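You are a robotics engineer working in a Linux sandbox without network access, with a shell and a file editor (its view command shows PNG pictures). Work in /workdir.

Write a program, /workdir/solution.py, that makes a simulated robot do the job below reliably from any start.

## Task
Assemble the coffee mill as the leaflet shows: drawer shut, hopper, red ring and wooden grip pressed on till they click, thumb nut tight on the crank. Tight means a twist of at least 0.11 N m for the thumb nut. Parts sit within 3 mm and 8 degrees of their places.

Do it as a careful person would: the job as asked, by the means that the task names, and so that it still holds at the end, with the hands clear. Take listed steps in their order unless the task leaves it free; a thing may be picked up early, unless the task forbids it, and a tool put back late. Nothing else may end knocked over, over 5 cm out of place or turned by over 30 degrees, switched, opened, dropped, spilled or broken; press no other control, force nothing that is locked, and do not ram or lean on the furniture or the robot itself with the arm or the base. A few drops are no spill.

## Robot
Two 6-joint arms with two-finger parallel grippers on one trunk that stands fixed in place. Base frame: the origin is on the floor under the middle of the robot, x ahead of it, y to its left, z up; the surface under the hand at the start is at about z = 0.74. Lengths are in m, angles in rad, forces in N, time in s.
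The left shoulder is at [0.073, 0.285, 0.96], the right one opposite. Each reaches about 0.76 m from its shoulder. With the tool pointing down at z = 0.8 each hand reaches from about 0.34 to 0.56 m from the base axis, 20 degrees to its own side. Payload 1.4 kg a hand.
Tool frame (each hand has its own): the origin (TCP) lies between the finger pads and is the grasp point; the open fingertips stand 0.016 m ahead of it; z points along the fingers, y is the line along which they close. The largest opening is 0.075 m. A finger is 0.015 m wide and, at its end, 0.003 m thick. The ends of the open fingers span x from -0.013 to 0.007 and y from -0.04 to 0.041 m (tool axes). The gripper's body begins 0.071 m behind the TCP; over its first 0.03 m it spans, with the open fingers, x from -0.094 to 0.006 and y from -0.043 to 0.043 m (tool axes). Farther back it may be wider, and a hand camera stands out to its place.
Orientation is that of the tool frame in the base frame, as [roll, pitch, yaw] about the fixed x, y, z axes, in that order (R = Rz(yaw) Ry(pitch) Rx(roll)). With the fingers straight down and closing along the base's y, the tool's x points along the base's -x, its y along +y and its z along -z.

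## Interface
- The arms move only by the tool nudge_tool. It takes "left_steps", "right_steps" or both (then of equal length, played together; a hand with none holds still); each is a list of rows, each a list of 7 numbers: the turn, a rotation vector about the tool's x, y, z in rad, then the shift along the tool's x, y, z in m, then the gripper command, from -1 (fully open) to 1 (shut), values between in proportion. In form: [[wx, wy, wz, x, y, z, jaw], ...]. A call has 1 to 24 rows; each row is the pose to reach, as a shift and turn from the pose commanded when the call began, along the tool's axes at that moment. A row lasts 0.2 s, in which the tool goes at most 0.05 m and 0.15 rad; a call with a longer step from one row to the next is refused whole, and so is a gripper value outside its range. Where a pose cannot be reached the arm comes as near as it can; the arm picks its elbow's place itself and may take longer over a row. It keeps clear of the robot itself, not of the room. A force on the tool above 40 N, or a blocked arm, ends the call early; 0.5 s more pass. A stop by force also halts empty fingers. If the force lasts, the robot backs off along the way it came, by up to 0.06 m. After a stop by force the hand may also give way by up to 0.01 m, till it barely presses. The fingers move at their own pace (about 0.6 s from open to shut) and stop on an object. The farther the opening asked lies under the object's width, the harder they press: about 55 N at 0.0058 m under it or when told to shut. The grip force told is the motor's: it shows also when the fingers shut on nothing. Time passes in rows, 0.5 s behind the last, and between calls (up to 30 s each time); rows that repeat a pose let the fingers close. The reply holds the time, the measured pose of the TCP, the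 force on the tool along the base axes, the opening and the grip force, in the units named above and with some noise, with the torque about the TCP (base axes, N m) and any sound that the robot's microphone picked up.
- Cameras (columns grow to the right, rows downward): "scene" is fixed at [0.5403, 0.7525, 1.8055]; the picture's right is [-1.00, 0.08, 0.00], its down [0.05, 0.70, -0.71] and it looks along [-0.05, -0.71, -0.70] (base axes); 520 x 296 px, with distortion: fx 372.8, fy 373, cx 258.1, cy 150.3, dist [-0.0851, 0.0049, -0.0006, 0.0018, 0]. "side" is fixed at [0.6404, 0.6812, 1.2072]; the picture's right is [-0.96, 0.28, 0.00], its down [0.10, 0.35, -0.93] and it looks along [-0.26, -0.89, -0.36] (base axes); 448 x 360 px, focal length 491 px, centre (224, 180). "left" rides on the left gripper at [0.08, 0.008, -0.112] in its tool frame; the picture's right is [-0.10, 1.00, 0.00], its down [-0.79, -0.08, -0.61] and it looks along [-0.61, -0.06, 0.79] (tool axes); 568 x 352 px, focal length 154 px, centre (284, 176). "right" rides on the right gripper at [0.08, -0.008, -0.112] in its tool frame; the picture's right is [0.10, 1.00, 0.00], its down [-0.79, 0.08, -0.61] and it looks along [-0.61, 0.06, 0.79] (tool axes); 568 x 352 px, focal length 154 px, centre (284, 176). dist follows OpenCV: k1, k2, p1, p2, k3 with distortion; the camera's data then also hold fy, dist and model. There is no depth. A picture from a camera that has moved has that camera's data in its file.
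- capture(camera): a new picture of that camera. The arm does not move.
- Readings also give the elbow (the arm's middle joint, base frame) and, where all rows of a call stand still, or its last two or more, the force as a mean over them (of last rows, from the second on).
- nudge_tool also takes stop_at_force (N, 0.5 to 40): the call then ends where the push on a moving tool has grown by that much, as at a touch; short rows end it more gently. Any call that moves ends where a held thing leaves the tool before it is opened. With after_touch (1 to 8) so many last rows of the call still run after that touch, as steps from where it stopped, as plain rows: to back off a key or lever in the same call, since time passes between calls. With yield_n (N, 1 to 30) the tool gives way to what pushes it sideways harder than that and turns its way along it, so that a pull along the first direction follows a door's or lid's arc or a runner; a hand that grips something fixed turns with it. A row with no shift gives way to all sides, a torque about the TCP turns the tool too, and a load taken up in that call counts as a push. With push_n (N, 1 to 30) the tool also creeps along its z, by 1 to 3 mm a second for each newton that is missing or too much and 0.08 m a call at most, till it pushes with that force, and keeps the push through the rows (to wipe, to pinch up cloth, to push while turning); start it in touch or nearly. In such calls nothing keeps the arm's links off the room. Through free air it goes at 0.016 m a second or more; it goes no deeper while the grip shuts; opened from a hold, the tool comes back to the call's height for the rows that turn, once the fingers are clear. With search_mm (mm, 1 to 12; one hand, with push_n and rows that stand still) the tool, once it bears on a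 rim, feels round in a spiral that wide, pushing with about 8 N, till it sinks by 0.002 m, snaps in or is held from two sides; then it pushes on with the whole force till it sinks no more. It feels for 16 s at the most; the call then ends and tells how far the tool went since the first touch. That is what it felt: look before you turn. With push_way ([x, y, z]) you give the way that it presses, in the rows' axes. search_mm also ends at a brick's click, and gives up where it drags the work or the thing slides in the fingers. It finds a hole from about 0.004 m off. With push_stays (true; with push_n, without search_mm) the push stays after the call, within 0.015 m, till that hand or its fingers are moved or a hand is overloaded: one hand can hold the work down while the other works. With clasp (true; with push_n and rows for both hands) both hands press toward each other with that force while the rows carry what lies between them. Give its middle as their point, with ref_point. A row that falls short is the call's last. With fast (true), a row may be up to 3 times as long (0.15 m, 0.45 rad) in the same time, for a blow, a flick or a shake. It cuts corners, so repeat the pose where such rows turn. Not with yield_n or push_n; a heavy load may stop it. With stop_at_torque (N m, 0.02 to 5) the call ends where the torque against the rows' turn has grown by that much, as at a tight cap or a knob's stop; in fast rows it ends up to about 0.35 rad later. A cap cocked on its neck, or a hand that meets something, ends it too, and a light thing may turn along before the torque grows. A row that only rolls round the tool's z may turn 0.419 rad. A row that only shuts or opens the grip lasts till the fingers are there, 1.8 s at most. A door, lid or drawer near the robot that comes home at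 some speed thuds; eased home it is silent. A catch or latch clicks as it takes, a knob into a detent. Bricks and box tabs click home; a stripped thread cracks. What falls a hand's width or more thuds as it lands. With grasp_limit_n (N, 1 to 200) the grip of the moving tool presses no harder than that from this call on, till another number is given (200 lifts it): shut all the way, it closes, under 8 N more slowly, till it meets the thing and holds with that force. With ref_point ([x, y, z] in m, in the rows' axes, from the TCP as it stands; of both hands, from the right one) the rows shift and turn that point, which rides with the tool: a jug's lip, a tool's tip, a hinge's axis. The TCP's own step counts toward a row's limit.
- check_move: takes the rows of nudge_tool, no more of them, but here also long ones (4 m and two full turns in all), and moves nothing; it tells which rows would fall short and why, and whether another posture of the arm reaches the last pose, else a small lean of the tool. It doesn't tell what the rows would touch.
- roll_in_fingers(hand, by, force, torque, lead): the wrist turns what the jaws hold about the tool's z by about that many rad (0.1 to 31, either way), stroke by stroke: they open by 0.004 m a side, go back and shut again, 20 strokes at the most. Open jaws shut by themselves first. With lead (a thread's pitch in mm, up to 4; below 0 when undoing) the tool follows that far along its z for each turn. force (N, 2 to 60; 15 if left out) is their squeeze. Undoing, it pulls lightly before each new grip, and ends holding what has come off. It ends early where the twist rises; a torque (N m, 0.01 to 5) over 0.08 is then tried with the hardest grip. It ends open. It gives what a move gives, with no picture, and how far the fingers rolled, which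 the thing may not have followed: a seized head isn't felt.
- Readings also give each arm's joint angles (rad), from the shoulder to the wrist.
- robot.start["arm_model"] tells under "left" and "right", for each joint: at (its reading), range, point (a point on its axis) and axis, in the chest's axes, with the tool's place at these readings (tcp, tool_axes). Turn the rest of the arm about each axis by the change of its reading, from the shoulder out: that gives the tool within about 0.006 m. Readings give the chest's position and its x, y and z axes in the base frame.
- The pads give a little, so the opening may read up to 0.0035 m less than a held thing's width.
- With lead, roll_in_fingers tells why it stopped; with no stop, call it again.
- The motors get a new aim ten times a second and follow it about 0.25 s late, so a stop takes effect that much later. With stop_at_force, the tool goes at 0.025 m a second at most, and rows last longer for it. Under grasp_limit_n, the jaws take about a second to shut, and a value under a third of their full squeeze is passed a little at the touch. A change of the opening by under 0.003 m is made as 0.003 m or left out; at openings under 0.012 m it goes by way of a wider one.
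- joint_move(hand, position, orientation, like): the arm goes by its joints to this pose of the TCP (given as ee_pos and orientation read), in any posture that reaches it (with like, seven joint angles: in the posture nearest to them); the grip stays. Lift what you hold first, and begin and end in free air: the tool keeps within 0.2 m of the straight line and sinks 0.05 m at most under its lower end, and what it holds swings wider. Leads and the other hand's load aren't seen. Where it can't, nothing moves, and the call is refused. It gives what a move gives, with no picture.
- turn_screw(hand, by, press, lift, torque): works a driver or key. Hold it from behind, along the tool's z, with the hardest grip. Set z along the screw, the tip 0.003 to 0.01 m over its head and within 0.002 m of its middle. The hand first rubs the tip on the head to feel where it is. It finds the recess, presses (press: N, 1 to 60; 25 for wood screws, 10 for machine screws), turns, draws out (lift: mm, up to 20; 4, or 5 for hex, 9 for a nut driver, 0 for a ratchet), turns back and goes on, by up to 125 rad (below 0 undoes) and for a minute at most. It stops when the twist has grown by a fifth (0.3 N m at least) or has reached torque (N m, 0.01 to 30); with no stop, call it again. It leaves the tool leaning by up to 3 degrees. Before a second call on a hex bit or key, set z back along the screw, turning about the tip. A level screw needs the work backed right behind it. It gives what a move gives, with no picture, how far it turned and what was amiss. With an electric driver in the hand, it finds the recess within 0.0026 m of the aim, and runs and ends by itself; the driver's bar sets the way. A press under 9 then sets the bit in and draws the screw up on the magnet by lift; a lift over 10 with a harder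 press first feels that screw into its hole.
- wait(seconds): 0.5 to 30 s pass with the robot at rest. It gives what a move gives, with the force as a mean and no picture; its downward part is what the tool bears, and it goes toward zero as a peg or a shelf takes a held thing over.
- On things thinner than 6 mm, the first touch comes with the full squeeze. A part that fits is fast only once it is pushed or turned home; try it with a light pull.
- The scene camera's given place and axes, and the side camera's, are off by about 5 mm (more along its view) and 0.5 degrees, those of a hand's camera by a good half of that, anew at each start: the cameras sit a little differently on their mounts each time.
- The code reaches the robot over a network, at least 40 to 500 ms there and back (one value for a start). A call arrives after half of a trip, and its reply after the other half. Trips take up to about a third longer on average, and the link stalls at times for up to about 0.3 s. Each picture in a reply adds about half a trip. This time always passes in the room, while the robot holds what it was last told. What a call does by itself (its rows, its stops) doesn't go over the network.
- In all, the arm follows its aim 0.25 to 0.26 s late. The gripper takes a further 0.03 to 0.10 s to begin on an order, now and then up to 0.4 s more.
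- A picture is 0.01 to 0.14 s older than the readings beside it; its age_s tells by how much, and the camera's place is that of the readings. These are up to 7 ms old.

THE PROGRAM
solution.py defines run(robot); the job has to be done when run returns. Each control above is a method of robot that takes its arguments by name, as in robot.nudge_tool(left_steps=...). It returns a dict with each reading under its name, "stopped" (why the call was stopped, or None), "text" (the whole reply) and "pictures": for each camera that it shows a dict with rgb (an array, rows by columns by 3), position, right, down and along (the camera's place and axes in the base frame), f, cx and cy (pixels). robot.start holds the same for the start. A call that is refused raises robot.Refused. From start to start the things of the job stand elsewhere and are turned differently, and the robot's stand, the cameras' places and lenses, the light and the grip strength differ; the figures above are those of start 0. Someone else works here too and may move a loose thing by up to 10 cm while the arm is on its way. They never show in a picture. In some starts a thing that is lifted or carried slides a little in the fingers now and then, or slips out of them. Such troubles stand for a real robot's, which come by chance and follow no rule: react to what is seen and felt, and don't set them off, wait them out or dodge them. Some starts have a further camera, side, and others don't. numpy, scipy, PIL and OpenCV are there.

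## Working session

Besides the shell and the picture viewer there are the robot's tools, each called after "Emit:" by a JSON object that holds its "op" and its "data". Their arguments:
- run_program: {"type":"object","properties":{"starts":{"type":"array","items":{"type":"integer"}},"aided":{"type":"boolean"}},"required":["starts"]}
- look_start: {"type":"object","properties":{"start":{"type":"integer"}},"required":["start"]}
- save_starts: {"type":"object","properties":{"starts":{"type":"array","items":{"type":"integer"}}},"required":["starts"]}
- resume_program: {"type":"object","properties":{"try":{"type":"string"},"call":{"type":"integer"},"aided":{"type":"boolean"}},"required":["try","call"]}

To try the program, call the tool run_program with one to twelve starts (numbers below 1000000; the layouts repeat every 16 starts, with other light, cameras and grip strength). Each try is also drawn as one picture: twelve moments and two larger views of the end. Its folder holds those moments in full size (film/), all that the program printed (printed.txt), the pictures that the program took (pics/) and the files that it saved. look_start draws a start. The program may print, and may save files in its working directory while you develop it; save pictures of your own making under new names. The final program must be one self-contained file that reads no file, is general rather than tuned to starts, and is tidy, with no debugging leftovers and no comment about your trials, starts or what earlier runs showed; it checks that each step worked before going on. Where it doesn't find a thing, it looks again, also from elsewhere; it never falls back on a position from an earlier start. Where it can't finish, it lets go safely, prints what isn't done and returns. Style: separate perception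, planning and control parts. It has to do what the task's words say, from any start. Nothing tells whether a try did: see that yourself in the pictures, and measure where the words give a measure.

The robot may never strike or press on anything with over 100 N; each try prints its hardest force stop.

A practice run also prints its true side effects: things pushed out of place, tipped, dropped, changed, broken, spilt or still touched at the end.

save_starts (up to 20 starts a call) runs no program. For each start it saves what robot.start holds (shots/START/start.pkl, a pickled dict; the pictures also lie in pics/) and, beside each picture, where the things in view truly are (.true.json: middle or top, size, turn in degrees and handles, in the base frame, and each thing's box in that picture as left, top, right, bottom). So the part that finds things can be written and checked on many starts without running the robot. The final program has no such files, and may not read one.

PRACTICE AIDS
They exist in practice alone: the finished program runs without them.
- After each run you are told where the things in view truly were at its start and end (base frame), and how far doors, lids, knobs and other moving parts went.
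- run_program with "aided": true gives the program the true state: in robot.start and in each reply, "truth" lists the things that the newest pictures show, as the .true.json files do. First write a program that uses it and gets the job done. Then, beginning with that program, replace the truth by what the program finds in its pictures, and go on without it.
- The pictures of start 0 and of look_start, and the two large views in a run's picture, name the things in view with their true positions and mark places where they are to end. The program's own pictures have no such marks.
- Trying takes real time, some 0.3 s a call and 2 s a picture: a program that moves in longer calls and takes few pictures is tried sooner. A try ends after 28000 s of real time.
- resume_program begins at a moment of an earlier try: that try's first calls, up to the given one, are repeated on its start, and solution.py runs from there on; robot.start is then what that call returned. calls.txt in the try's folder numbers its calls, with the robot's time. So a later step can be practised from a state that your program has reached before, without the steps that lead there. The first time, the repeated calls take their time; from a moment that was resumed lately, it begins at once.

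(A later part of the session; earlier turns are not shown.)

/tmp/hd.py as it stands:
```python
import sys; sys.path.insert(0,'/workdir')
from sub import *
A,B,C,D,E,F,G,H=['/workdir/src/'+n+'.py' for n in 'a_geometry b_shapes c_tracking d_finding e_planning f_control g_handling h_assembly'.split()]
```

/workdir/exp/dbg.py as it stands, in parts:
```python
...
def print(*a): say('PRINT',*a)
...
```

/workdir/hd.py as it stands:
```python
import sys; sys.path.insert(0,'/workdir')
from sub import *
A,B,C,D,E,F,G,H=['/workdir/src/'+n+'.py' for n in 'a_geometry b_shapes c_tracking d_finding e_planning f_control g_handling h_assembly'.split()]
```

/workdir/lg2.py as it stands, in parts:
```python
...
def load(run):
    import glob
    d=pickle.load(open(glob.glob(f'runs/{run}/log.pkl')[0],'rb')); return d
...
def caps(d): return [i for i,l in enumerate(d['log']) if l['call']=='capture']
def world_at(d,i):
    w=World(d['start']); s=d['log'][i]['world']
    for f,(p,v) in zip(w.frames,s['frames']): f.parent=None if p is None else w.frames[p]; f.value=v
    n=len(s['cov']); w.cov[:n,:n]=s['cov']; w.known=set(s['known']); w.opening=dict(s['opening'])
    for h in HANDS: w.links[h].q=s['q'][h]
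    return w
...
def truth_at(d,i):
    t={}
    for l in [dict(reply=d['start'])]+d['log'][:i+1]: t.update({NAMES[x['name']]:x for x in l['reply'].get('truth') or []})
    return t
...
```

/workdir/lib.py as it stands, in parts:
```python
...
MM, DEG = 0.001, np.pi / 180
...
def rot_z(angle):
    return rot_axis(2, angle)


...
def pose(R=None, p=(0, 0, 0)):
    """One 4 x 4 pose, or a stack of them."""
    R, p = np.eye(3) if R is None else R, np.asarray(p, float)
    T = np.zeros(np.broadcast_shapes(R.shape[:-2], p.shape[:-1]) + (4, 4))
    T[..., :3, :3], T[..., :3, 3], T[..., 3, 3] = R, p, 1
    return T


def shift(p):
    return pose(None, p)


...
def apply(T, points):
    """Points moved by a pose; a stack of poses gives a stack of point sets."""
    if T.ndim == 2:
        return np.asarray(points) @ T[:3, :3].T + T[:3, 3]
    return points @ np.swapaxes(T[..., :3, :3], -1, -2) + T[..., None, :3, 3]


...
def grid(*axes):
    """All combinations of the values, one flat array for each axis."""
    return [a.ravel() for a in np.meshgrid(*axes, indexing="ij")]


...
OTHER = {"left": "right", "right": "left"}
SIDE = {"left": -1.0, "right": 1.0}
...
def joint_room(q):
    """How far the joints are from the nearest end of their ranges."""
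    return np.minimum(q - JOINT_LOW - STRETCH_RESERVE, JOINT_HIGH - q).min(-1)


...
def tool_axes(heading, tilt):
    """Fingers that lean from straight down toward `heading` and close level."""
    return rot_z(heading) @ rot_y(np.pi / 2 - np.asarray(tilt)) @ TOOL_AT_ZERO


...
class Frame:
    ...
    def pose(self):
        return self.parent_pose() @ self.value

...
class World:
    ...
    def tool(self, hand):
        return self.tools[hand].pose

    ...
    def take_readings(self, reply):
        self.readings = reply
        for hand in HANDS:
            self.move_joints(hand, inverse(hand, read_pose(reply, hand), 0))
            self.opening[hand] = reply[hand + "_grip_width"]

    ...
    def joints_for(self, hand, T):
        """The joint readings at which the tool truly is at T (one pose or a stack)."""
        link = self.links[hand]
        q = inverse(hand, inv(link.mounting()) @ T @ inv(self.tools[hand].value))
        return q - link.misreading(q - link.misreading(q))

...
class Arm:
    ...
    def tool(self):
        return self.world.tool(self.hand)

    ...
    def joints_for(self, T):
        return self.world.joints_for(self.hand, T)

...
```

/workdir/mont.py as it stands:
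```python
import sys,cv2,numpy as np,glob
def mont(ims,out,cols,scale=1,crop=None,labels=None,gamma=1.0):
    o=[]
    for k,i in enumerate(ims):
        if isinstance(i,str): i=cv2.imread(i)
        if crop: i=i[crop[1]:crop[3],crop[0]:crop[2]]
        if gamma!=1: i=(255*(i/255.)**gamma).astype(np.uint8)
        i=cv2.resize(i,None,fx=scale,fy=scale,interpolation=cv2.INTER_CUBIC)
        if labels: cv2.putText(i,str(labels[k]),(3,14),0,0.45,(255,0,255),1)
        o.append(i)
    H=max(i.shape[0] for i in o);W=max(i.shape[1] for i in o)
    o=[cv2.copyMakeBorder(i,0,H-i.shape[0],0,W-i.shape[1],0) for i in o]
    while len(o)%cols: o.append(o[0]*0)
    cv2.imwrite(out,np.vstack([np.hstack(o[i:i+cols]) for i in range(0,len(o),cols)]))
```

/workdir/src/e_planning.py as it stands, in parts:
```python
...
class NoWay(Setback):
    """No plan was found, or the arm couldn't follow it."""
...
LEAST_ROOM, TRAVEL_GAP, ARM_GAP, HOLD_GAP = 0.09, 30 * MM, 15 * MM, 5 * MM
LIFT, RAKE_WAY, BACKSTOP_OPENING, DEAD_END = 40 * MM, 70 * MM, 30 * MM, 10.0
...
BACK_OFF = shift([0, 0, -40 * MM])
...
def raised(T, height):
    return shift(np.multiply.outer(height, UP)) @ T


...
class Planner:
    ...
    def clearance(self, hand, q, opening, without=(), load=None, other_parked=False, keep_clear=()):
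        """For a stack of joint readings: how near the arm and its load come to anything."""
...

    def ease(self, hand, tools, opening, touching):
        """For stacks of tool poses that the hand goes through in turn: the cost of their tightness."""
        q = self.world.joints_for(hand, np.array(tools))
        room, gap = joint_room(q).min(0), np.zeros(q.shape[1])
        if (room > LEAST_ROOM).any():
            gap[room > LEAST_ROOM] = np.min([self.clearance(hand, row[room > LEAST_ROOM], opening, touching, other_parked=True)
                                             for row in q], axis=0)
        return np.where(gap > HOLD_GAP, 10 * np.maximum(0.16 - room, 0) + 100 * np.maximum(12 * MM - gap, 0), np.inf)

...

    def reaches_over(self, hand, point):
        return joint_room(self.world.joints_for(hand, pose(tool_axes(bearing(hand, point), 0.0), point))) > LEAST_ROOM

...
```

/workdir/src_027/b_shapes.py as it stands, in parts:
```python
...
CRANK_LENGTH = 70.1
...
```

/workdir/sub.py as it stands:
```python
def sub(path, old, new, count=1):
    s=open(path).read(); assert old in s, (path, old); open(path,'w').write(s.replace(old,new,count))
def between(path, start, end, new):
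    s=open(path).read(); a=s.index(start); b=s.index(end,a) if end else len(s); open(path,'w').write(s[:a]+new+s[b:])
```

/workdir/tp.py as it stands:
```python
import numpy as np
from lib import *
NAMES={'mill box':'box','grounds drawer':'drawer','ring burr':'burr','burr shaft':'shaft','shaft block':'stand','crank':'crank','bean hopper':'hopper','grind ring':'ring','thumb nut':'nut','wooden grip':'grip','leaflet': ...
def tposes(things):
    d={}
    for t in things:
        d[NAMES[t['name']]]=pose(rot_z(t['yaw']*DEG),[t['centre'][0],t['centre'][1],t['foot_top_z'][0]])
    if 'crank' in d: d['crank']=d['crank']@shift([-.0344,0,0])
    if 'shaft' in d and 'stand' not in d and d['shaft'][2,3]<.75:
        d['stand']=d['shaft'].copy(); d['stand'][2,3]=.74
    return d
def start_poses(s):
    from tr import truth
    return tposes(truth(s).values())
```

```bash
cd /workdir; for s in 29 22; do echo == $s; sed -n '/SEATED crank/,$p' runs/028_start$s/out.txt | cut -c1-170 | head -40; done
```

```text
== 29
387 SEATED crank e-t [-1.5  3.6 -0.3] yaw 0 tilt 10/10 foot 147 match 0.88 [  0.1  -0.3 160.9]
387 PICK nut right cost 0.9 tilt 0 width 23 from [506.4 -65.6] goal [303.7 -52.2 909.3] yaw -17
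392   look right drawer 0.37
395   look right drawer 0.39
401   look right drawer 0.36
401   lifted w 22.0 nut e-t [-1.1  3.8 -0.4] yaw 0 tilt 0/0 foot 37
416   look right left right 0.55
423   look right left right 0.48
423   aligned [-0.5  0.1 -0.3] nut e-t [-1.6  2.7  1.1] yaw 0 tilt 0/0 foot 185 box e-t [-1.7  2.7  0.3] y
426   inserted left 6.4 nut e-t [-1.1  2.5  1.3] yaw 0 tilt 0/0 foot 175
428     twist 0.000 Mz 0.07 nutz 174 c 87 s-c 0 n-s -46 tilt 10 box [0.305, -0.055] 60.0 oz -0.0 ow 30.0 tb 45.9
430     twist 0.000 Mz 0.03 nutz 174 c 82 s-c -2 n-s 112 tilt 9 box [0.305, -0.055] 60.0 oz 0.1 ow 30.0 tb 46.0
432   catch_crank right w 12.3 nutz 174 c 83 s-c 1 n-s 112 tilt 11 box [0.305, -0.055] 60.0
434     twist 0.000 Mz 0.07 nutz 173 c 85 s-c -3 n-s -95 tilt 13 box [0.305, -0.055] 60.0 oz 0.9 ow 11.6 tb 46.8
436     twist 0.000 Mz 0.04 nutz 173 c 86 s-c -3 n-s 56 tilt 13 box [0.305, -0.055] 60.0 oz 0.8 ow 10.3 tb 47.0
437    >> stopped in row 1 (left hand): the held thing left the tool; the commanded pose is now the measured one
437 PRINT Setback in trying to tighten the nut: stopped in row 1 (left hand): the held thing left the tool; the commanded pose is now the measured one
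445 Traceback (most recent call last):
  File "solution.py", line 2773, in run
    try: _run(spy)
         ~~~~^^^^^
  File "solution.py", line 2664, in run
    while to_do and attempt(handler, *to_do[0], troubles):
                    ~~~~~~~^^^^^^^^^^^^^^^^^^^^^^^^^^^^^^
  File "solution.py", line 2768, in attempt
    return _attempt(handler,name,*a)
  File "solution.py", line 2639, in attempt
    step()
    ~~~~^^
  File "solution.py", line 2566, in fit_nut
    self.wrench = wrench = Wrench(handler)
                           ~~~~~~^^^^^^^^^
  File "solution.py", line 2253, in __init__
    self.find_crank(np.array([0, 5, 10]) * DEG)
    ~~~~~~~~~~~~~~~^^^^^^^^^^^^^^^^^^^^^^^^^^^^
  File "solution.py", line 2727, in g
    if after: after(s,r,*a)
              ~~~~~^^^^^^^^
TypeError: <lambda>() takes 2 positional arguments but 3 were given

== 22
370 SEATED crank e-t [-4.2 -0.3 -0.8] yaw 1 tilt 10/10 foot 147 match 1.00 [ -0.    0.2 160.2]
370 PICK nut right cost 0.8 tilt 12 width 23 from [ 478.9 -331.7] goal [330. -90. 740.] yaw 0
382   lifted w 22.0 nut e-t [-4.3 -1.3  0.6] yaw 0 tilt 0/0 foot 39
390 PICK nut left cost 0.3 tilt -0 width 23 from [330.1 -89.6] goal [302.6  76.6 909.3] yaw -30
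394   look left hopper 0.41
406   lifted w 22.3 nut e-t [-3.7 -1.5 -1.1] yaw -0 tilt 0/0 foot 39
413   look left right shaft 0.47
427   aligned [-0.5 -0.4 -0.4] nut e-t [-4.8 -0.9  0. ] yaw 0 tilt 0/0 foot 185 box e-t [-4.8 -1.   0.7] y
428   inserted left 5.4 nut e-t [-4.8 -0.6  0.3] yaw -0 tilt 0/0 foot 175
430     twist 0.000 Mz 0.02 nutz 174 c -56 s-c -2 n-s -53 tilt 9 box [0.307, 0.078] 164.0 oz -0.4 ow 29.9 tb 106.5
432     twist 0.000 Mz 0.02 nutz 174 c -56 s-c -2 n-s 100 tilt 9 box [0.307, 0.078] 164.0 oz -0.1 ow 29.9 tb 106.3
436     twist 0.000 Mz 0.06 nutz 173 c -56 s-c -2 n-s -104 tilt 9 box [0.307, 0.078] 164.0 oz 0.3 ow 29.9 tb 106.3
441     twist 0.000 Mz 0.05 nutz 173 c -56 s-c -2 n-s 52 tilt 9 box [0.307, 0.078] 164.0 oz 0.5 ow 30.6 tb 106.1
444 PRINT Setback in trying to tighten the nut: the crank doesn't come round to the hand
451 Traceback (most recent call last):
  File "solution.py", line 2773, in run
    try: _run(spy)
         ~~~~^^^^^
  File "solution.py", line 2664, in run
    while to_do and attempt(handler, *to_do[0], troubles):
                    ~~~~~~~^^^^^^^^^^^^^^^^^^^^^^^^^^^^^^
  File "solution.py", line 2768, in attempt
    return _attempt(handler,name,*a)
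  File "solution.py", line 2639, in attempt
    step()
    ~~~~^^
  File "solution.py", line 2566, in fit_nut
    self.wrench = wrench = Wrench(handler)
                           ~~~~~~^^^^^^^^^
  File "solution.py", line 2253, in __init__
    self.find_crank(np.array([0, 5, 10]) * DEG)
    ~~~~~~~~~~~~~~~^^^^^^^^^^^^^^^^^^^^^^^^^^^^
  File "solution.py", line 2727, in g
    if after: after(s,r,*a)
              ~~~~~^^^^^^^^
TypeError: <lambda>() takes 2 positional arguments but 3 were given

451 VERDICT dr -1,-20,10/0/0 bu -1,-0,84/0/0 sh -0,1,58/-37/1 ho 0,0,84/1/0 ri -1,1,146/0/1 cr -29,22,147/143/10 nu -1,1,173/0/1 gr -367,352,0/0/0
451 wall 1135 cpu 109
```

```bash
cd /workdir && for s in 28 33; do echo == $s; sed -n '/inserted.*nut/,/Traceback/p' runs/028_start$s/out.txt | cut -c1-150 | head -14; done; cat t16.py; cat > t26.py <<'EOF'
import sys,re
from lg2 import *
ims=[];lab=[]
for r in sys.argv[1:]:
    d=load(r); txt=open('runs/'+r+'/out.txt').read()
    a=int(re.findall(r'(\d+) +inserted.*nut',txt)[-1]); h=re.findall(r'PICK nut (\w+)',txt)[-1]; o=OTHER[h]
    c0=[i for i in caps(d) if i<a][-1]; w=world_at(d,c0); hub=apply(w.pose('shaft'),[0,0,.1015])
    print(r,o,'boss',(apply(w.pose('crank'),[.08,0,.01])-hub)[2]*1e3)
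    for c in range(a,min(a+16,len(d['log']))):
        rep=d['log'][c]['reply']
        if 'time' not in rep or o+'_ee_pos' not in rep: continue
        w.take_readings(rep); t=truth_at(d,c); Rz=rot_z(t['crank']['yaw']*DEG)
        if o+'_steps' in d['log'][c]['args']: print('  ',c,'tcp',(w.tool(o)[:3,3]-hub)@Rz*1e3,'z',(w.tool(o)[:3,2]@Rz).round(2)*10,'w %.1f f %.1f'%(rep[o+'_grip_width']*1e3,rep[o+'_grip_force']),t['crank']['yaw'],t['crank']['tilt'])
EOF
python t26.py 028_start29 028_start33 028_start28 028_start22
```

```text
== 28
426   inserted left 6.0 nut e-t [-0.7  3.2  0.7] yaw -0 tilt 0/0 foot 175
427     twist 0.000 Mz 0.03 nutz 174 c -53 s-c -1 n-s -63 tilt 9 box [0.303, 0.026] 105.0 oz 0.5 ow 30.2 tb 101.8
429     twist 0.000 Mz 0.05 nutz 174 c -53 s-c -3 n-s 91 tilt 8 box [0.303, 0.026] 105.0 oz 0.3 ow 30.2 tb 102.2
434     twist 0.000 Mz 0.02 nutz 174 c -53 s-c -2 n-s -116 tilt 9 box [0.303, 0.026] 105.0 oz 0.1 ow 29.8 tb 101.9
438     twist 0.000 Mz 0.02 nutz 173 c -53 s-c -2 n-s 37 tilt 9 box [0.303, 0.026] 105.0 oz -0.2 ow 30.0 tb 101.4
441 PRINT Setback in trying to tighten the nut: the crank doesn't come round to the hand
448 Traceback (most recent call last):
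== 33
463   inserted left 6.0 nut e-t [-5.  -1.   1.1] yaw -0 tilt 0/0 foot 175
465     twist 0.000 Mz 0.04 nutz 174 c 163 s-c 0 n-s 161 tilt 9 box [0.304, 0.002] 45.0 oz -0.6 ow 30.1 tb 51.2
467     twist 0.000 Mz 0.07 nutz 174 c 86 s-c -2 n-s 31 tilt 9 box [0.304, 0.002] 45.0 oz -0.4 ow 30.1 tb 51.3
471     twist 0.000 Mz 0.05 nutz 174 c 84 s-c -1 n-s -172 tilt 9 box [0.304, 0.002] 45.0 oz -0.1 ow 30.0 tb 50.7
475     twist 0.000 Mz 0.05 nutz 173 c 84 s-c -3 n-s -11 tilt 10 box [0.304, 0.002] 45.0 oz 0.6 ow 29.5 tb 51.0
478 PRINT Setback in trying to tighten the nut: the crank doesn't come round to the hand
485 Traceback (most recent call last):
# t16.py name size_mm draw RUN:from:to[:n] ... : best views
import sys
from lg2 import *
name=sys.argv[1]; size=float(sys.argv[2])*1e-3; draw=int(sys.argv[3]); ims=[];lab=[]
for a in sys.argv[4:]:
    r,lo,hi,*n=a.split(':'); d=load(r); got=[]
    for i in caps(d):
        if not int(lo)<=i<int(hi): continue
        c=np.array(truth_at(d,i)[name]['centre']); w=world_at(d,i); v=view(d,i); v.pose=w.cameras[v.camera].pose
        c=c+err(w,truth_at(d,i),'stand')*1e-3*[1,1,0]
        if v.covers(v.project(c[None]),15)[0]: got.append((v.focal[0]/norm(v.local(c[None]))[0],i,v,w,c))
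    seen=set();k=0
    for s,i,v,w,c in sorted(got,key=lambda g:-g[0]):
        key=(v.camera,round(s/20))
        if key in seen or k>=int(n[0] if n else 2): continue
        seen.add(key);k+=1; half=v.focal[0]/v.local(c[None])[0,2]*size
        ims.append(cv2.resize(crop(v,w,c,half,90/half,draw),(180,180))); lab.append('%d %s'%(i,v.camera))
mont(ims,'v/a.png',7,labels=lab)
028_start29 left boss -2.417506262930247
   426 tcp [ 52.16 -48.13  -7.51] z [-9.   3.8 -2.1] w 30.0 f 0.1 118.0 10
   431 tcp [ 70.62 -10.24  -6.29] z [-9.6 -2.  -2. ] w 12.3 f 11.8 83.0 11
   432 tcp [ 70.6  -10.32  -6.51] z [-9.6 -2.  -2. ] w 12.3 f 12.2 83.0 10
   438 tcp [ 70.14 -14.58  -7.57] z [-9.7 -1.6 -2.1] w 19.9 f 0.0 86.0 11
   439 tcp [109.35  -9.72   1.2 ] z [-9.7 -1.6 -2. ] w 19.9 f 0.0 86.0 11
   440 tcp [111.24 -10.55 110.18] z [-9.7 -1.7 -2. ] w 19.9 f 0.1 86.0 11
   441 tcp [111.42  -9.83 111.27] z [-9.6 -1.7 -2. ] w 74.9 f 0.1 86.0 11
028_start33 left boss -2.4562031734932654
   463 tcp [-35.47 -63.62  -7.72] z [ 1.7  9.5 -2.8] w 30.1 f 0.1 -165.0 9
   468 tcp [ 70.97 -16.12  -7.36] z [-9.6 -1.  -2.7] w 0.0 f 45.8 89.0 10
   469 tcp [ 70.97 -16.12  -7.36] z [-9.6 -1.  -2.7] w 30.0 f 0.1 89.0 10
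   472 tcp [ 70.99 -16.53  -6.63] z [-9.6 -1.  -2.7] w 0.6 f 0.1 89.0 10
   473 tcp [ 70.99 -16.43  -6.53] z [-9.6 -1.  -2.7] w 29.5 f 0.0 89.0 10
   476 tcp [ 70.6  -16.05  -6.41] z [-9.6 -1.  -2.7] w 0.0 f 0.0 89.0 11
   477 tcp [ 70.71 -16.46  -6.24] z [-9.6 -1.  -2.7] w 30.0 f 0.0 89.0 11
028_start28 right boss -2.320079485234272
   431 tcp [ 61.99 -24.21  -8.22] z [-7.1  6.4 -2.7] w 0.8 f 0.1 -53.0 10
   432 tcp [ 62.03 -24.5   -8.44] z [-7.1  6.4 -2.8] w 29.8 f 0.1 -53.0 10
   435 tcp [ 61.81 -23.83  -8.52] z [-7.1  6.5 -2.7] w 0.0 f 0.0 -53.0 10
   436 tcp [ 62.23 -23.78  -8.52] z [-7.1  6.5 -2.7] w 30.0 f 0.1 -53.0 10
   439 tcp [ 62.25 -23.93  -8.66] z [-7.1  6.5 -2.7] w 0.3 f 0.2 -53.0 10
   440 tcp [ 62.75 -22.91  -8.7 ] z [-7.2  6.3 -2.7] w 30.2 f 0.1 -54.0 10
028_start22 right boss -2.694001055673634
   428 tcp [ 58.03 -29.25  -9.6 ] z [-6.6  7.3 -2.1] w 29.9 f 0.0 -47.0 10
   433 tcp [ 60.86 -22.8   -9.07] z [-7.3  6.5 -2.1] w 0.0 f 44.8 -53.0 10
   434 tcp [ 61.02 -22.77  -8.98] z [-7.3  6.5 -2.1] w 29.9 f 0.0 -53.0 10
   438 tcp [ 60.83 -22.83  -8.76] z [-7.3  6.5 -2.1] w 0.4 f 0.1 -53.0 10
   439 tcp [ 60.98 -22.81  -8.77] z [-7.3  6.5 -2.1] w 30.6 f 0.1 -53.0 10
   442 tcp [ 61.66 -22.19  -8.42] z [-7.3  6.5 -2.1] w 0.0 f 44.4 -53.0 10
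   443 tcp [ 61.32 -22.15  -8.34] z [-7.3  6.5 -2.1] w 29.9 f 0.0 -53.0 10
```

```bash
cd /workdir; sed -n '/def clearance/,/^$/p' src/e_planning.py; sed -n '/def travel/,/^$/p' src/g_handling.py; sed -n '/def route/,/^$/p;/def path/,/^$/p' src/e_planning.py; sed -n 78,86p src/e_planning.py; sed -n '/def backstop/,/^$/p' src_027/e_planning.py; grep -n "other_parked" src/*.py; sed -n '/def arm_bodies/,/^$/p;/def arm_shapes/,/^$/p' src/c_tracking.py; sed -n '/^def gaps/,/^$/p' src/*.py; grep -n '"hopper": Shape' -A4 src/b_shapes.py
```

```text
    def clearance(self, hand, q, opening, without=(), load=None, other_parked=False, keep_clear=()):
        """For a stack of joint readings: how near the arm and its load come to anything."""
        world = self.world
        moving = world.arm_shapes(hand, q, opening)[:-1]
        if load:
            moving.append((SHAPES[load], moving[2][1] @ inv(world.tool(hand)) @ world.pose(load)))
        fixed = world.thing_bodies([*without, *(world.group(load) if load else [])]) + [(TRUNK, np.eye(4)), *keep_clear]
        other = world.arm_shapes(OTHER[hand], REST, FULL_OPENING) if other_parked else world.arm_bodies(OTHER[hand])
        spare = ARM_GAP if other_parked else 0
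        gap = np.minimum(gaps(moving, fixed, TRAVEL_GAP), gaps(moving, other, TRAVEL_GAP + spare) - spare)
        heights = [(T[:, 2, :3] @ shape.corners.T).min(1) + T[:, 2, 3] - TABLE_Z for shape, T in moving]
        return np.min([gap, *heights[2 if without else 0:]], axis=0)

    def travel(self, arm, q, opening=None):
        if opening is not None and abs(arm.opening - opening) > 2 * MM:
            arm.open_to(opening)
        load = self.held.name if self.held and self.held.arm is arm else None
        arm.follow(self.planner.path(arm.hand, q, load), (22 if load else 36) * MM)

    def path(self, hand, goal, load=None):
        """Joint waypoints to the goal that keep well clear of everything."""
        start, opening = self.world.links[hand].q, self.world.opening[hand]
        ends = np.array([start, goal])
        tips = forward(hand, ends)
        end_gaps = self.clearance(hand, ends, opening, load=load)
        nodes = [start, goal]
        for q, T in zip(ends, tips):
            inward = -rot_z(bearing(hand, T[:3, 3]))[:, 0]
            nodes += [within_limits(inverse(hand, shift(up * UP + back * inward) @ T), 0.12)
                      for up, back in ((.03, 0), (.06, 0), (.1, 0), (.15, 0), (.22, 0), (.03, .07), (.1, .1), (.22, .1))]
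            nodes += [np.r_[q[0], REST[1:]], np.r_[q[0], REST[1:] - [0.1, 0.2, 0, 0, 0]]]
        nodes = np.array(nodes)
        places = forward(hand, nodes)[:, :3, 3]
        lengths = norm(places[:, None] - places) + 0.1 * norm(nodes[:, None] - nodes) + 0.01



Transfer = namedtuple("Transfer", "cost hand grasp goal")
LEAST_ROOM, TRAVEL_GAP, ARM_GAP, HOLD_GAP = 0.09, 30 * MM, 15 * MM, 5 * MM
LIFT, RAKE_WAY, BACKSTOP_OPENING, DEAD_END = 40 * MM, 70 * MM, 30 * MM, 10.0
REST = np.array([-0.1, 0.0, 1.7, 1.15, np.pi / 2, 0.0])
BACK_OFF = shift([0, 0, -40 * MM])
DRAWER_MOUTH = shift(np.array([0, -135, 11]) * MM)
BOX_ROOM, DRAWER_ROOM = Shape(block(78, 78, (-9, 99), TABLE)), Shape(block(54, (-205, 0), (-9, 99), TABLE))
    def backstop(self, hand, hub):
        """The tool pose at which the flat, shut fingers lie across the path of the crank's end, or None."""
        direction, tilt = grid(-SIDE[hand] * np.arange(0, 121, 15) * DEG, np.arange(62, 79, 4) * DEG)
        R = tool_axes(direction + np.pi - SIDE[hand] * 20 * DEG, tilt) @ rot_z(SIDE[hand] * np.pi / 2)
        tools = pose(R, hub + CRANK_LENGTH * MM * rot_z(direction)[..., 0]) @ shift([0, 0, 4 * MM])
        cost = self.ease(hand, [tools, raised(tools, LIFT)], 4 * MM, ["nut"]) - 0.1 * tilt
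        return tools[cost.argmin()] if np.isfinite(cost.min()) else None

src/e_planning.py:118:    def clearance(self, hand, q, opening, without=(), load=None, other_parked=False, keep_clear=()):
src/e_planning.py:125:        other = world.arm_shapes(OTHER[hand], REST, FULL_OPENING) if other_parked else world.arm_bodies(OTHER[hand])
src/e_planning.py:126:        spare = ARM_GAP if other_parked else 0
src/e_planning.py:151:                                         ignored, other_parked=True) for height in (0, rise)], axis=0)
src/e_planning.py:363:            gap[room > LEAST_ROOM] = np.min([self.clearance(hand, row[room > LEAST_ROOM], opening, touching, other_parked=True)
    def arm_shapes(self, hand, q, opening):
        """An arm's pieces from the fingers up, where they truly are for one or many joint readings."""
        link = self.links[hand]
        shoulder, elbow, wrist, tool = chain(hand, link.true_joints(q))
        pieces = hand_shapes(tool, opening) + [(WRIST_MOTORS, wrist), (LIMB, limb_pose(elbow, wrist[..., :3, 3])),
                                               (LIMB, limb_pose(shoulder, elbow))]
        return [(shape, link.mounting() @ T) for shape, T in pieces]

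    def arm_bodies(self, hand):
        pieces = hand_shapes(self.tool(hand), self.opening[hand])
        pieces += self.arm_shapes(hand, self.links[hand].q, 0)[len(pieces):]
        return [Body(shape, T, None) for shape, T in pieces]

def gaps(moving, fixed, limit):
    """For each of the stacked poses of the moving shapes: the least distance to a fixed one, up to `limit`."""
    least = np.full(len(moving[0][1]), limit)
    for a, poses in moving:
        middles = apply(poses, a.middle[None])
        for b, T, *_ in fixed:
            near = np.flatnonzero((norm(middles[:, 0] - apply(T, b.middle)) < a.radius + b.radius + limit) & (least > 0))
            if len(near):
                near = near[b.gap_to(apply(inv(T), middles[near]), a.radius + limit) < a.radius + limit]
            for some in batches(near, 100):
                a_in_b = inv(T) @ poses[some]
                least[some] = np.min([least[some], b.gap_to(apply(a_in_b, a.feelers), limit),
                                      a.gap_to(apply(inv(a_in_b), b.feelers), limit)], axis=0)
    return least

37:    "hopper": Shape(
38-        Lathe([(0, 0.5), (30.7, 0.5), (29.6, 20.6), (45.8, 51.5), (42.6, 52.6), (14, 24), (0, 24)], BRASS),
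39-        block(44.5, 4.6, (51.8, 56.2), IRON),
40-        drum(8.8, (48, 61.1), IRON)),
41-    "ring": Shape(Lathe([(4.3, 0.3), (14.9, 0.3), (14.9, 13), (4.3, 13)], RED)),
```

```bash
cd /workdir && cat > ed.py <<'EOF'
from hd import *
sub(E,'LIFT, RAKE_WAY, BACKSTOP_OPENING, DEAD_END = 40 * MM, 70 * MM, 30 * MM, 10.0','LIFT, RAKE_WAY, NEARLY_SHUT, DEAD_END = 40 * MM, 70 * MM, 4 * MM, 10.0')
between(E,'    def ease(','    def reaches_over(','''    def ease(self, hand, tools, opening, touching, keep_clear=()):
        """For stacks of tool poses that the hand goes through in turn: the cost of their tightness."""
        q = self.world.joints_for(hand, np.array(tools))
        room, gap = joint_room(q).min(0), np.zeros(q.shape[1])
        if (room > LEAST_ROOM).any():
            gap[room > LEAST_ROOM] = np.min([self.clearance(hand, row[room > LEAST_ROOM], opening, touching, None, True, keep_clear)
                                             for row in q], axis=0)
        return np.where(gap > HOLD_GAP, 10 * np.maximum(0.16 - room, 0) + 100 * np.maximum(12 * MM - gap, 0), np.inf)

    def backstop(self, hand, centre):
        """The tool pose at which the flat, shut fingers lie across the circle that the crank's pin runs on, or None."""
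        direction, tilt = grid(-SIDE[hand] * np.arange(0, 121, 15) * DEG, np.arange(62, 79, 4) * DEG)
        R = tool_axes(direction + np.pi - SIDE[hand] * 20 * DEG, tilt) @ rot_z(SIDE[hand] * np.pi / 2)
        tools = pose(R, centre + CRANK_LENGTH * MM * rot_z(direction)[..., 0]) @ shift([0, 0, 4 * MM])
        cost = self.ease(hand, [tools, raised(tools, LIFT), tools @ BACK_OFF], NEARLY_SHUT, ["nut", "crank"]) - 0.5 * tilt
        return tools[cost.argmin()] if np.isfinite(cost.min()) else None

    def pinch(self, hand, middle, opening, keep_clear):
        """The tool pose at which the flat fingers close on the crank's end from above and from below."""
        inward = np.arctan2(*(self.world.pose("crank")[:3, 3] - middle)[1::-1])
        aside, tilt, roll = np.multiply(grid(np.arange(-75, 76, 15), np.arange(62, 81, 3), [-90, 90]), DEG)
        tools = pose(tool_axes(inward + aside, tilt) @ rot_z(roll), middle) @ shift([PAD_MIDDLE, 0, -MM])
        cost = self.ease(hand, [tools, tools @ BACK_OFF], opening, ["grip", "crank"], keep_clear)
        if np.isinf(cost.min()):
            raise NoWay("the crank's end is out of reach")
        return tools[(cost + 10 * (tilt - 76 * DEG) ** 2 + 0.3 * aside ** 2).argmin()]

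'''.replace('PAD_MIDDLE','4 * MM'))
EOF
python ed.py; grep -n "FINGER" -A5 src/b_shapes.py | head -50; sed -n 8,76p src/e_planning.py
```

```text
94:FINGER_SECTIONS = [(16, 5.5, -3, 0.4, 3.1), (0, 5.9, -13.7, -0.4, 5.3), (-20, 7.4, -31.3, 0.8, 9.6),
95-                   (-42, 6.7, -48.8, 1.7, 19.8), (-58, 8.3, -76, 2.3, 24.3)]
96-
97-
98-def finger_shape(side):
99:    rims = [[(x, side * y, z) for x in (front, back) for y in ys] for z, front, back, *ys in FINGER_SECTIONS]
100:    return Shape(*[Hull(a + b, FINGER) for a, b in zip(rims, rims[1:])],
101-                 block((-93, 7), (side * 3, side * 24), (-70, -57), ROBOT))
102-
103-
104:FINGERS = {side: finger_shape(side) for side in (-1, 1)}
105-PALM = Shape(block((-96, 2), 46, (-94, -66), ROBOT), drum(33, (-200, -94), ROBOT, (-44, 0, 0)),
106-             block((-92, -70), 20, (-115, -94), ROBOT))
107-HAND_CAMERA = Shape(block((-15, 85), 14, (-134, -122), ROBOT), block((80, 109), 22, (-143, -114), ROBOT))
108-WRIST_MOTORS = Shape(block((-35, 108), 40, (-35, 90), ROBOT))
109-LIMB = Shape(drum(45, (-40, 295), ROBOT))
--
117:    return [(shape, tool @ shift(side * half)) for side, shape in FINGERS.items()] + [(PALM, tool), (HAND_CAMERA, tool)]
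118-
119-
# With `rim`, the hand is rolled a quarter turn and pinches the near side of a rim of that radius.
# Fingers that close ASKEW on flat sides turn the part into line with them. SIDEWAYS and OVERTURNED tilts are for toppled parts.
TILTS, SIDEWAYS, OVERTURNED = np.r_[-66:42:6, 42:54:2, 54:67:3], np.r_[-140:-66:6, 72:147:6], np.r_[132:235:6]
Grip = namedtuple("Grip", "point floor headings width opening cost fitting_tilt bite tilts rim", defaults=(0, 14, TILTS, 0))
ALL_ROUND = np.arange(0, 360, 15)
ALONG_X, ALONG_Y, ASKEW = (0, 180), (90, 270), (15, 30, 150, 165, 195, 210, 330, 345)
ABOUT_X, NEAR_X, NEAR_Y = (ALL_ROUND[np.abs(wrap(ALL_ROUND - way, 180)) < span] for way, span in ((0, 20), (0, 65), (90, 65)))
GRIPS = {
    "box": [Grip((0, 0, 91), 86, NEAR_X, 54.8, 75, 0)],
    "drawer": [*(Grip((x, -35.2, 33), 22, ALONG_X, 11.6, 30, 0, 40) for x in (-17, 17)),
               *(Grip((x, y, 34), 18, ALONG_Y, 4, 26, cost) for x in (-30, 30) for y, cost in ((5, 0.3), (48, 0.8))),
               *(Grip((x, 57.5, 34), 18, ALONG_X, 4, 26, 0.7) for x in (-15, 15)),
               *(Grip((x, -36.9, 43), 41.2, ways, 8.2, 34, 2) for x in (-31, 31) for ways in (ALONG_X, ASKEW))],
    "burr": [Grip((0, 0, 16.5), 12, NEAR_X, 37.6, 58, 0, 55), Grip((0, 0, 17.5), 12, ALL_ROUND, 37.6, 58, 1, 0, 4),
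             Grip((0, 0, 12), 0, NEAR_X, 37.6, 58, 2, 0, 4, SIDEWAYS), Grip((0, 0, 5), -99, ALONG_Y, 51.2, 66, 2, 0, 4, SIDEWAYS),
             Grip((0, 0, 8), -99, NEAR_X, 37.6, 58, 2, 0, 4, OVERTURNED)],
    "shaft": [Grip((0, 0, 84), 60, ALL_ROUND, 8, 32, 0, 65),
              *(Grip((0, 0, z), -99, ALONG_X, 8, 24, 0.5, 70, 4.5, np.r_[TILTS, SIDEWAYS]) for z in (58, 72)),
              Grip((0, 0, 62), -99, (-10, 10, 170, 190), 8, 20, 1.5, 0, 4, np.r_[TILTS, SIDEWAYS])],
    "hopper": [Grip((0, 0, 55), 42, ALONG_X, 17.4, 38, 0, 35), Grip((0, 0, 55), 42, ASKEW, 17.4, 38, 0.5),
               Grip((-21, 0, 55), 46, (0,), 9.4, 28, 1), Grip((21, 0, 55), 46, (180,), 9.4, 28, 1),
               Grip((0, 0, 48.5), 30, NEAR_Y, 4, 26, 2, 0, 11, np.arange(30, 53, 3), 42.3)],
    "ring": [Grip((0, 0, 7), 2, ALL_ROUND, 29, 50, 0, 35, 10), Grip((0, 0, 10), 2, ALL_ROUND, 29, 50, 1, 0, 4),
             Grip((0, 0, 7), -99, ABOUT_X, 29, 44, 1.5, 0, 4, SIDEWAYS)],
    "crank": [Grip((0, 0, 6), 2, ALONG_X, 18.6, 40, 0.3, 40), Grip((20, 0, 7), 2, ALONG_X, 11.4, 34, 0, 40),
              Grip((35, 0, 7), 2, ASKEW, 11.4, 38, 0.6), Grip((35, 0, 6.1), -99, NEAR_Y, 4.9, 18, 2, 0, 3, [90], 1),
              Grip((42, 0, 6), -99, ALONG_X, 11.4, 34, 2, 0, 4, OVERTURNED)],
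    "nut": [Grip((0, 0, 7), 2.5, ALL_ROUND, 23.4, 44, 0, 1, 9), Grip((0, 0, 9), 2.5, ALL_ROUND, 23.4, 44, 1, 0, 4),
            Grip((0, 0, 7), -99, ABOUT_X, 23.4, 38, 1.5, 0, 4, SIDEWAYS),
            Grip((0, 0, 6), -99, ALL_ROUND, 23.4, 38, 1.5, 0, 4, OVERTURNED)],
    "grip": [Grip((0, 0, 26), 14, ALL_ROUND, 29.8, 50, 0, 35, 11), Grip((0, 0, 26), 14, ALL_ROUND, 29.8, 50, 1, 0, 5),
             Grip((0, 0, 26), -99, ABOUT_X, 29.8, 44, 1.5, 0, 5, SIDEWAYS)],
}
Grasp = namedtuple("Grasp", "approach tool width opening cost fits")

# The outermost corners of one half of the shut hand, and the part of the opening by which each moves out.
HAND_CORNERS = np.array([*((x * MM, y * MM, z * MM, 0.5) for z, *xs, _, y in FINGER_SECTIONS[::4] for x in xs),
                         (-0.1, 0.05, -0.062, 0), (0.006, 0.05, -0.062, 0), (0.113, 0.025, -0.11, 0)])


def grasps_of(name):
    """Tool poses in the part's frame, before and after the fingers close, at which the open hand clears the part."""
    found = []
    for grip in GRIPS[name]:
        heading, tilt, roll = np.multiply(grid(grip.headings, grip.tilts, [-90, 90] if grip.rim else [0]), DEG)
        depth = grip.point[2] - grip.floor - 5.5 * np.abs(np.sin(tilt))
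        overlap = np.clip(depth / np.maximum(np.cos(tilt), 0.1), 4, grip.bite)
        lift = np.maximum(overlap * np.cos(tilt) - depth, 0)
        R = tool_axes(0 * tilt, tilt) @ rot_z(roll)
        hand = pose(R, (np.outer(lift, UP) - (16 - overlap)[:, None] * R[..., 2] - [grip.rim, 0, 0]) * MM)
        approach, tool = (pose(rot_z(turn), np.array(grip.point) * MM) @ hand
                          for turn in (heading, heading - wrap(heading, np.pi) * (grip.headings is ASKEW)))
        cost = grip.cost + 20 * (tilt - tilt.min()) ** 2 * (grip.rim > 0)
        found.append([approach, tool, *np.outer([grip.width * MM, grip.opening * MM], np.ones(len(R))), cost,
                      np.abs(tilt) < grip.fitting_tilt * DEG])
    grasps = Grasp(*map(np.concatenate, zip(*found)))
    clear = gaps(hand_shapes(grasps.approach, grasps.opening), [(SHAPES[name], np.eye(4))], 3 * MM) > 1.4 * MM
    return Grasp(*(a[clear] for a in grasps))


# ======================================================================================
# Planning: transfers, paths and viewpoints
# ======================================================================================

class Setback(Exception):
    """A step didn't go as planned."""


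class NoWay(Setback):
```

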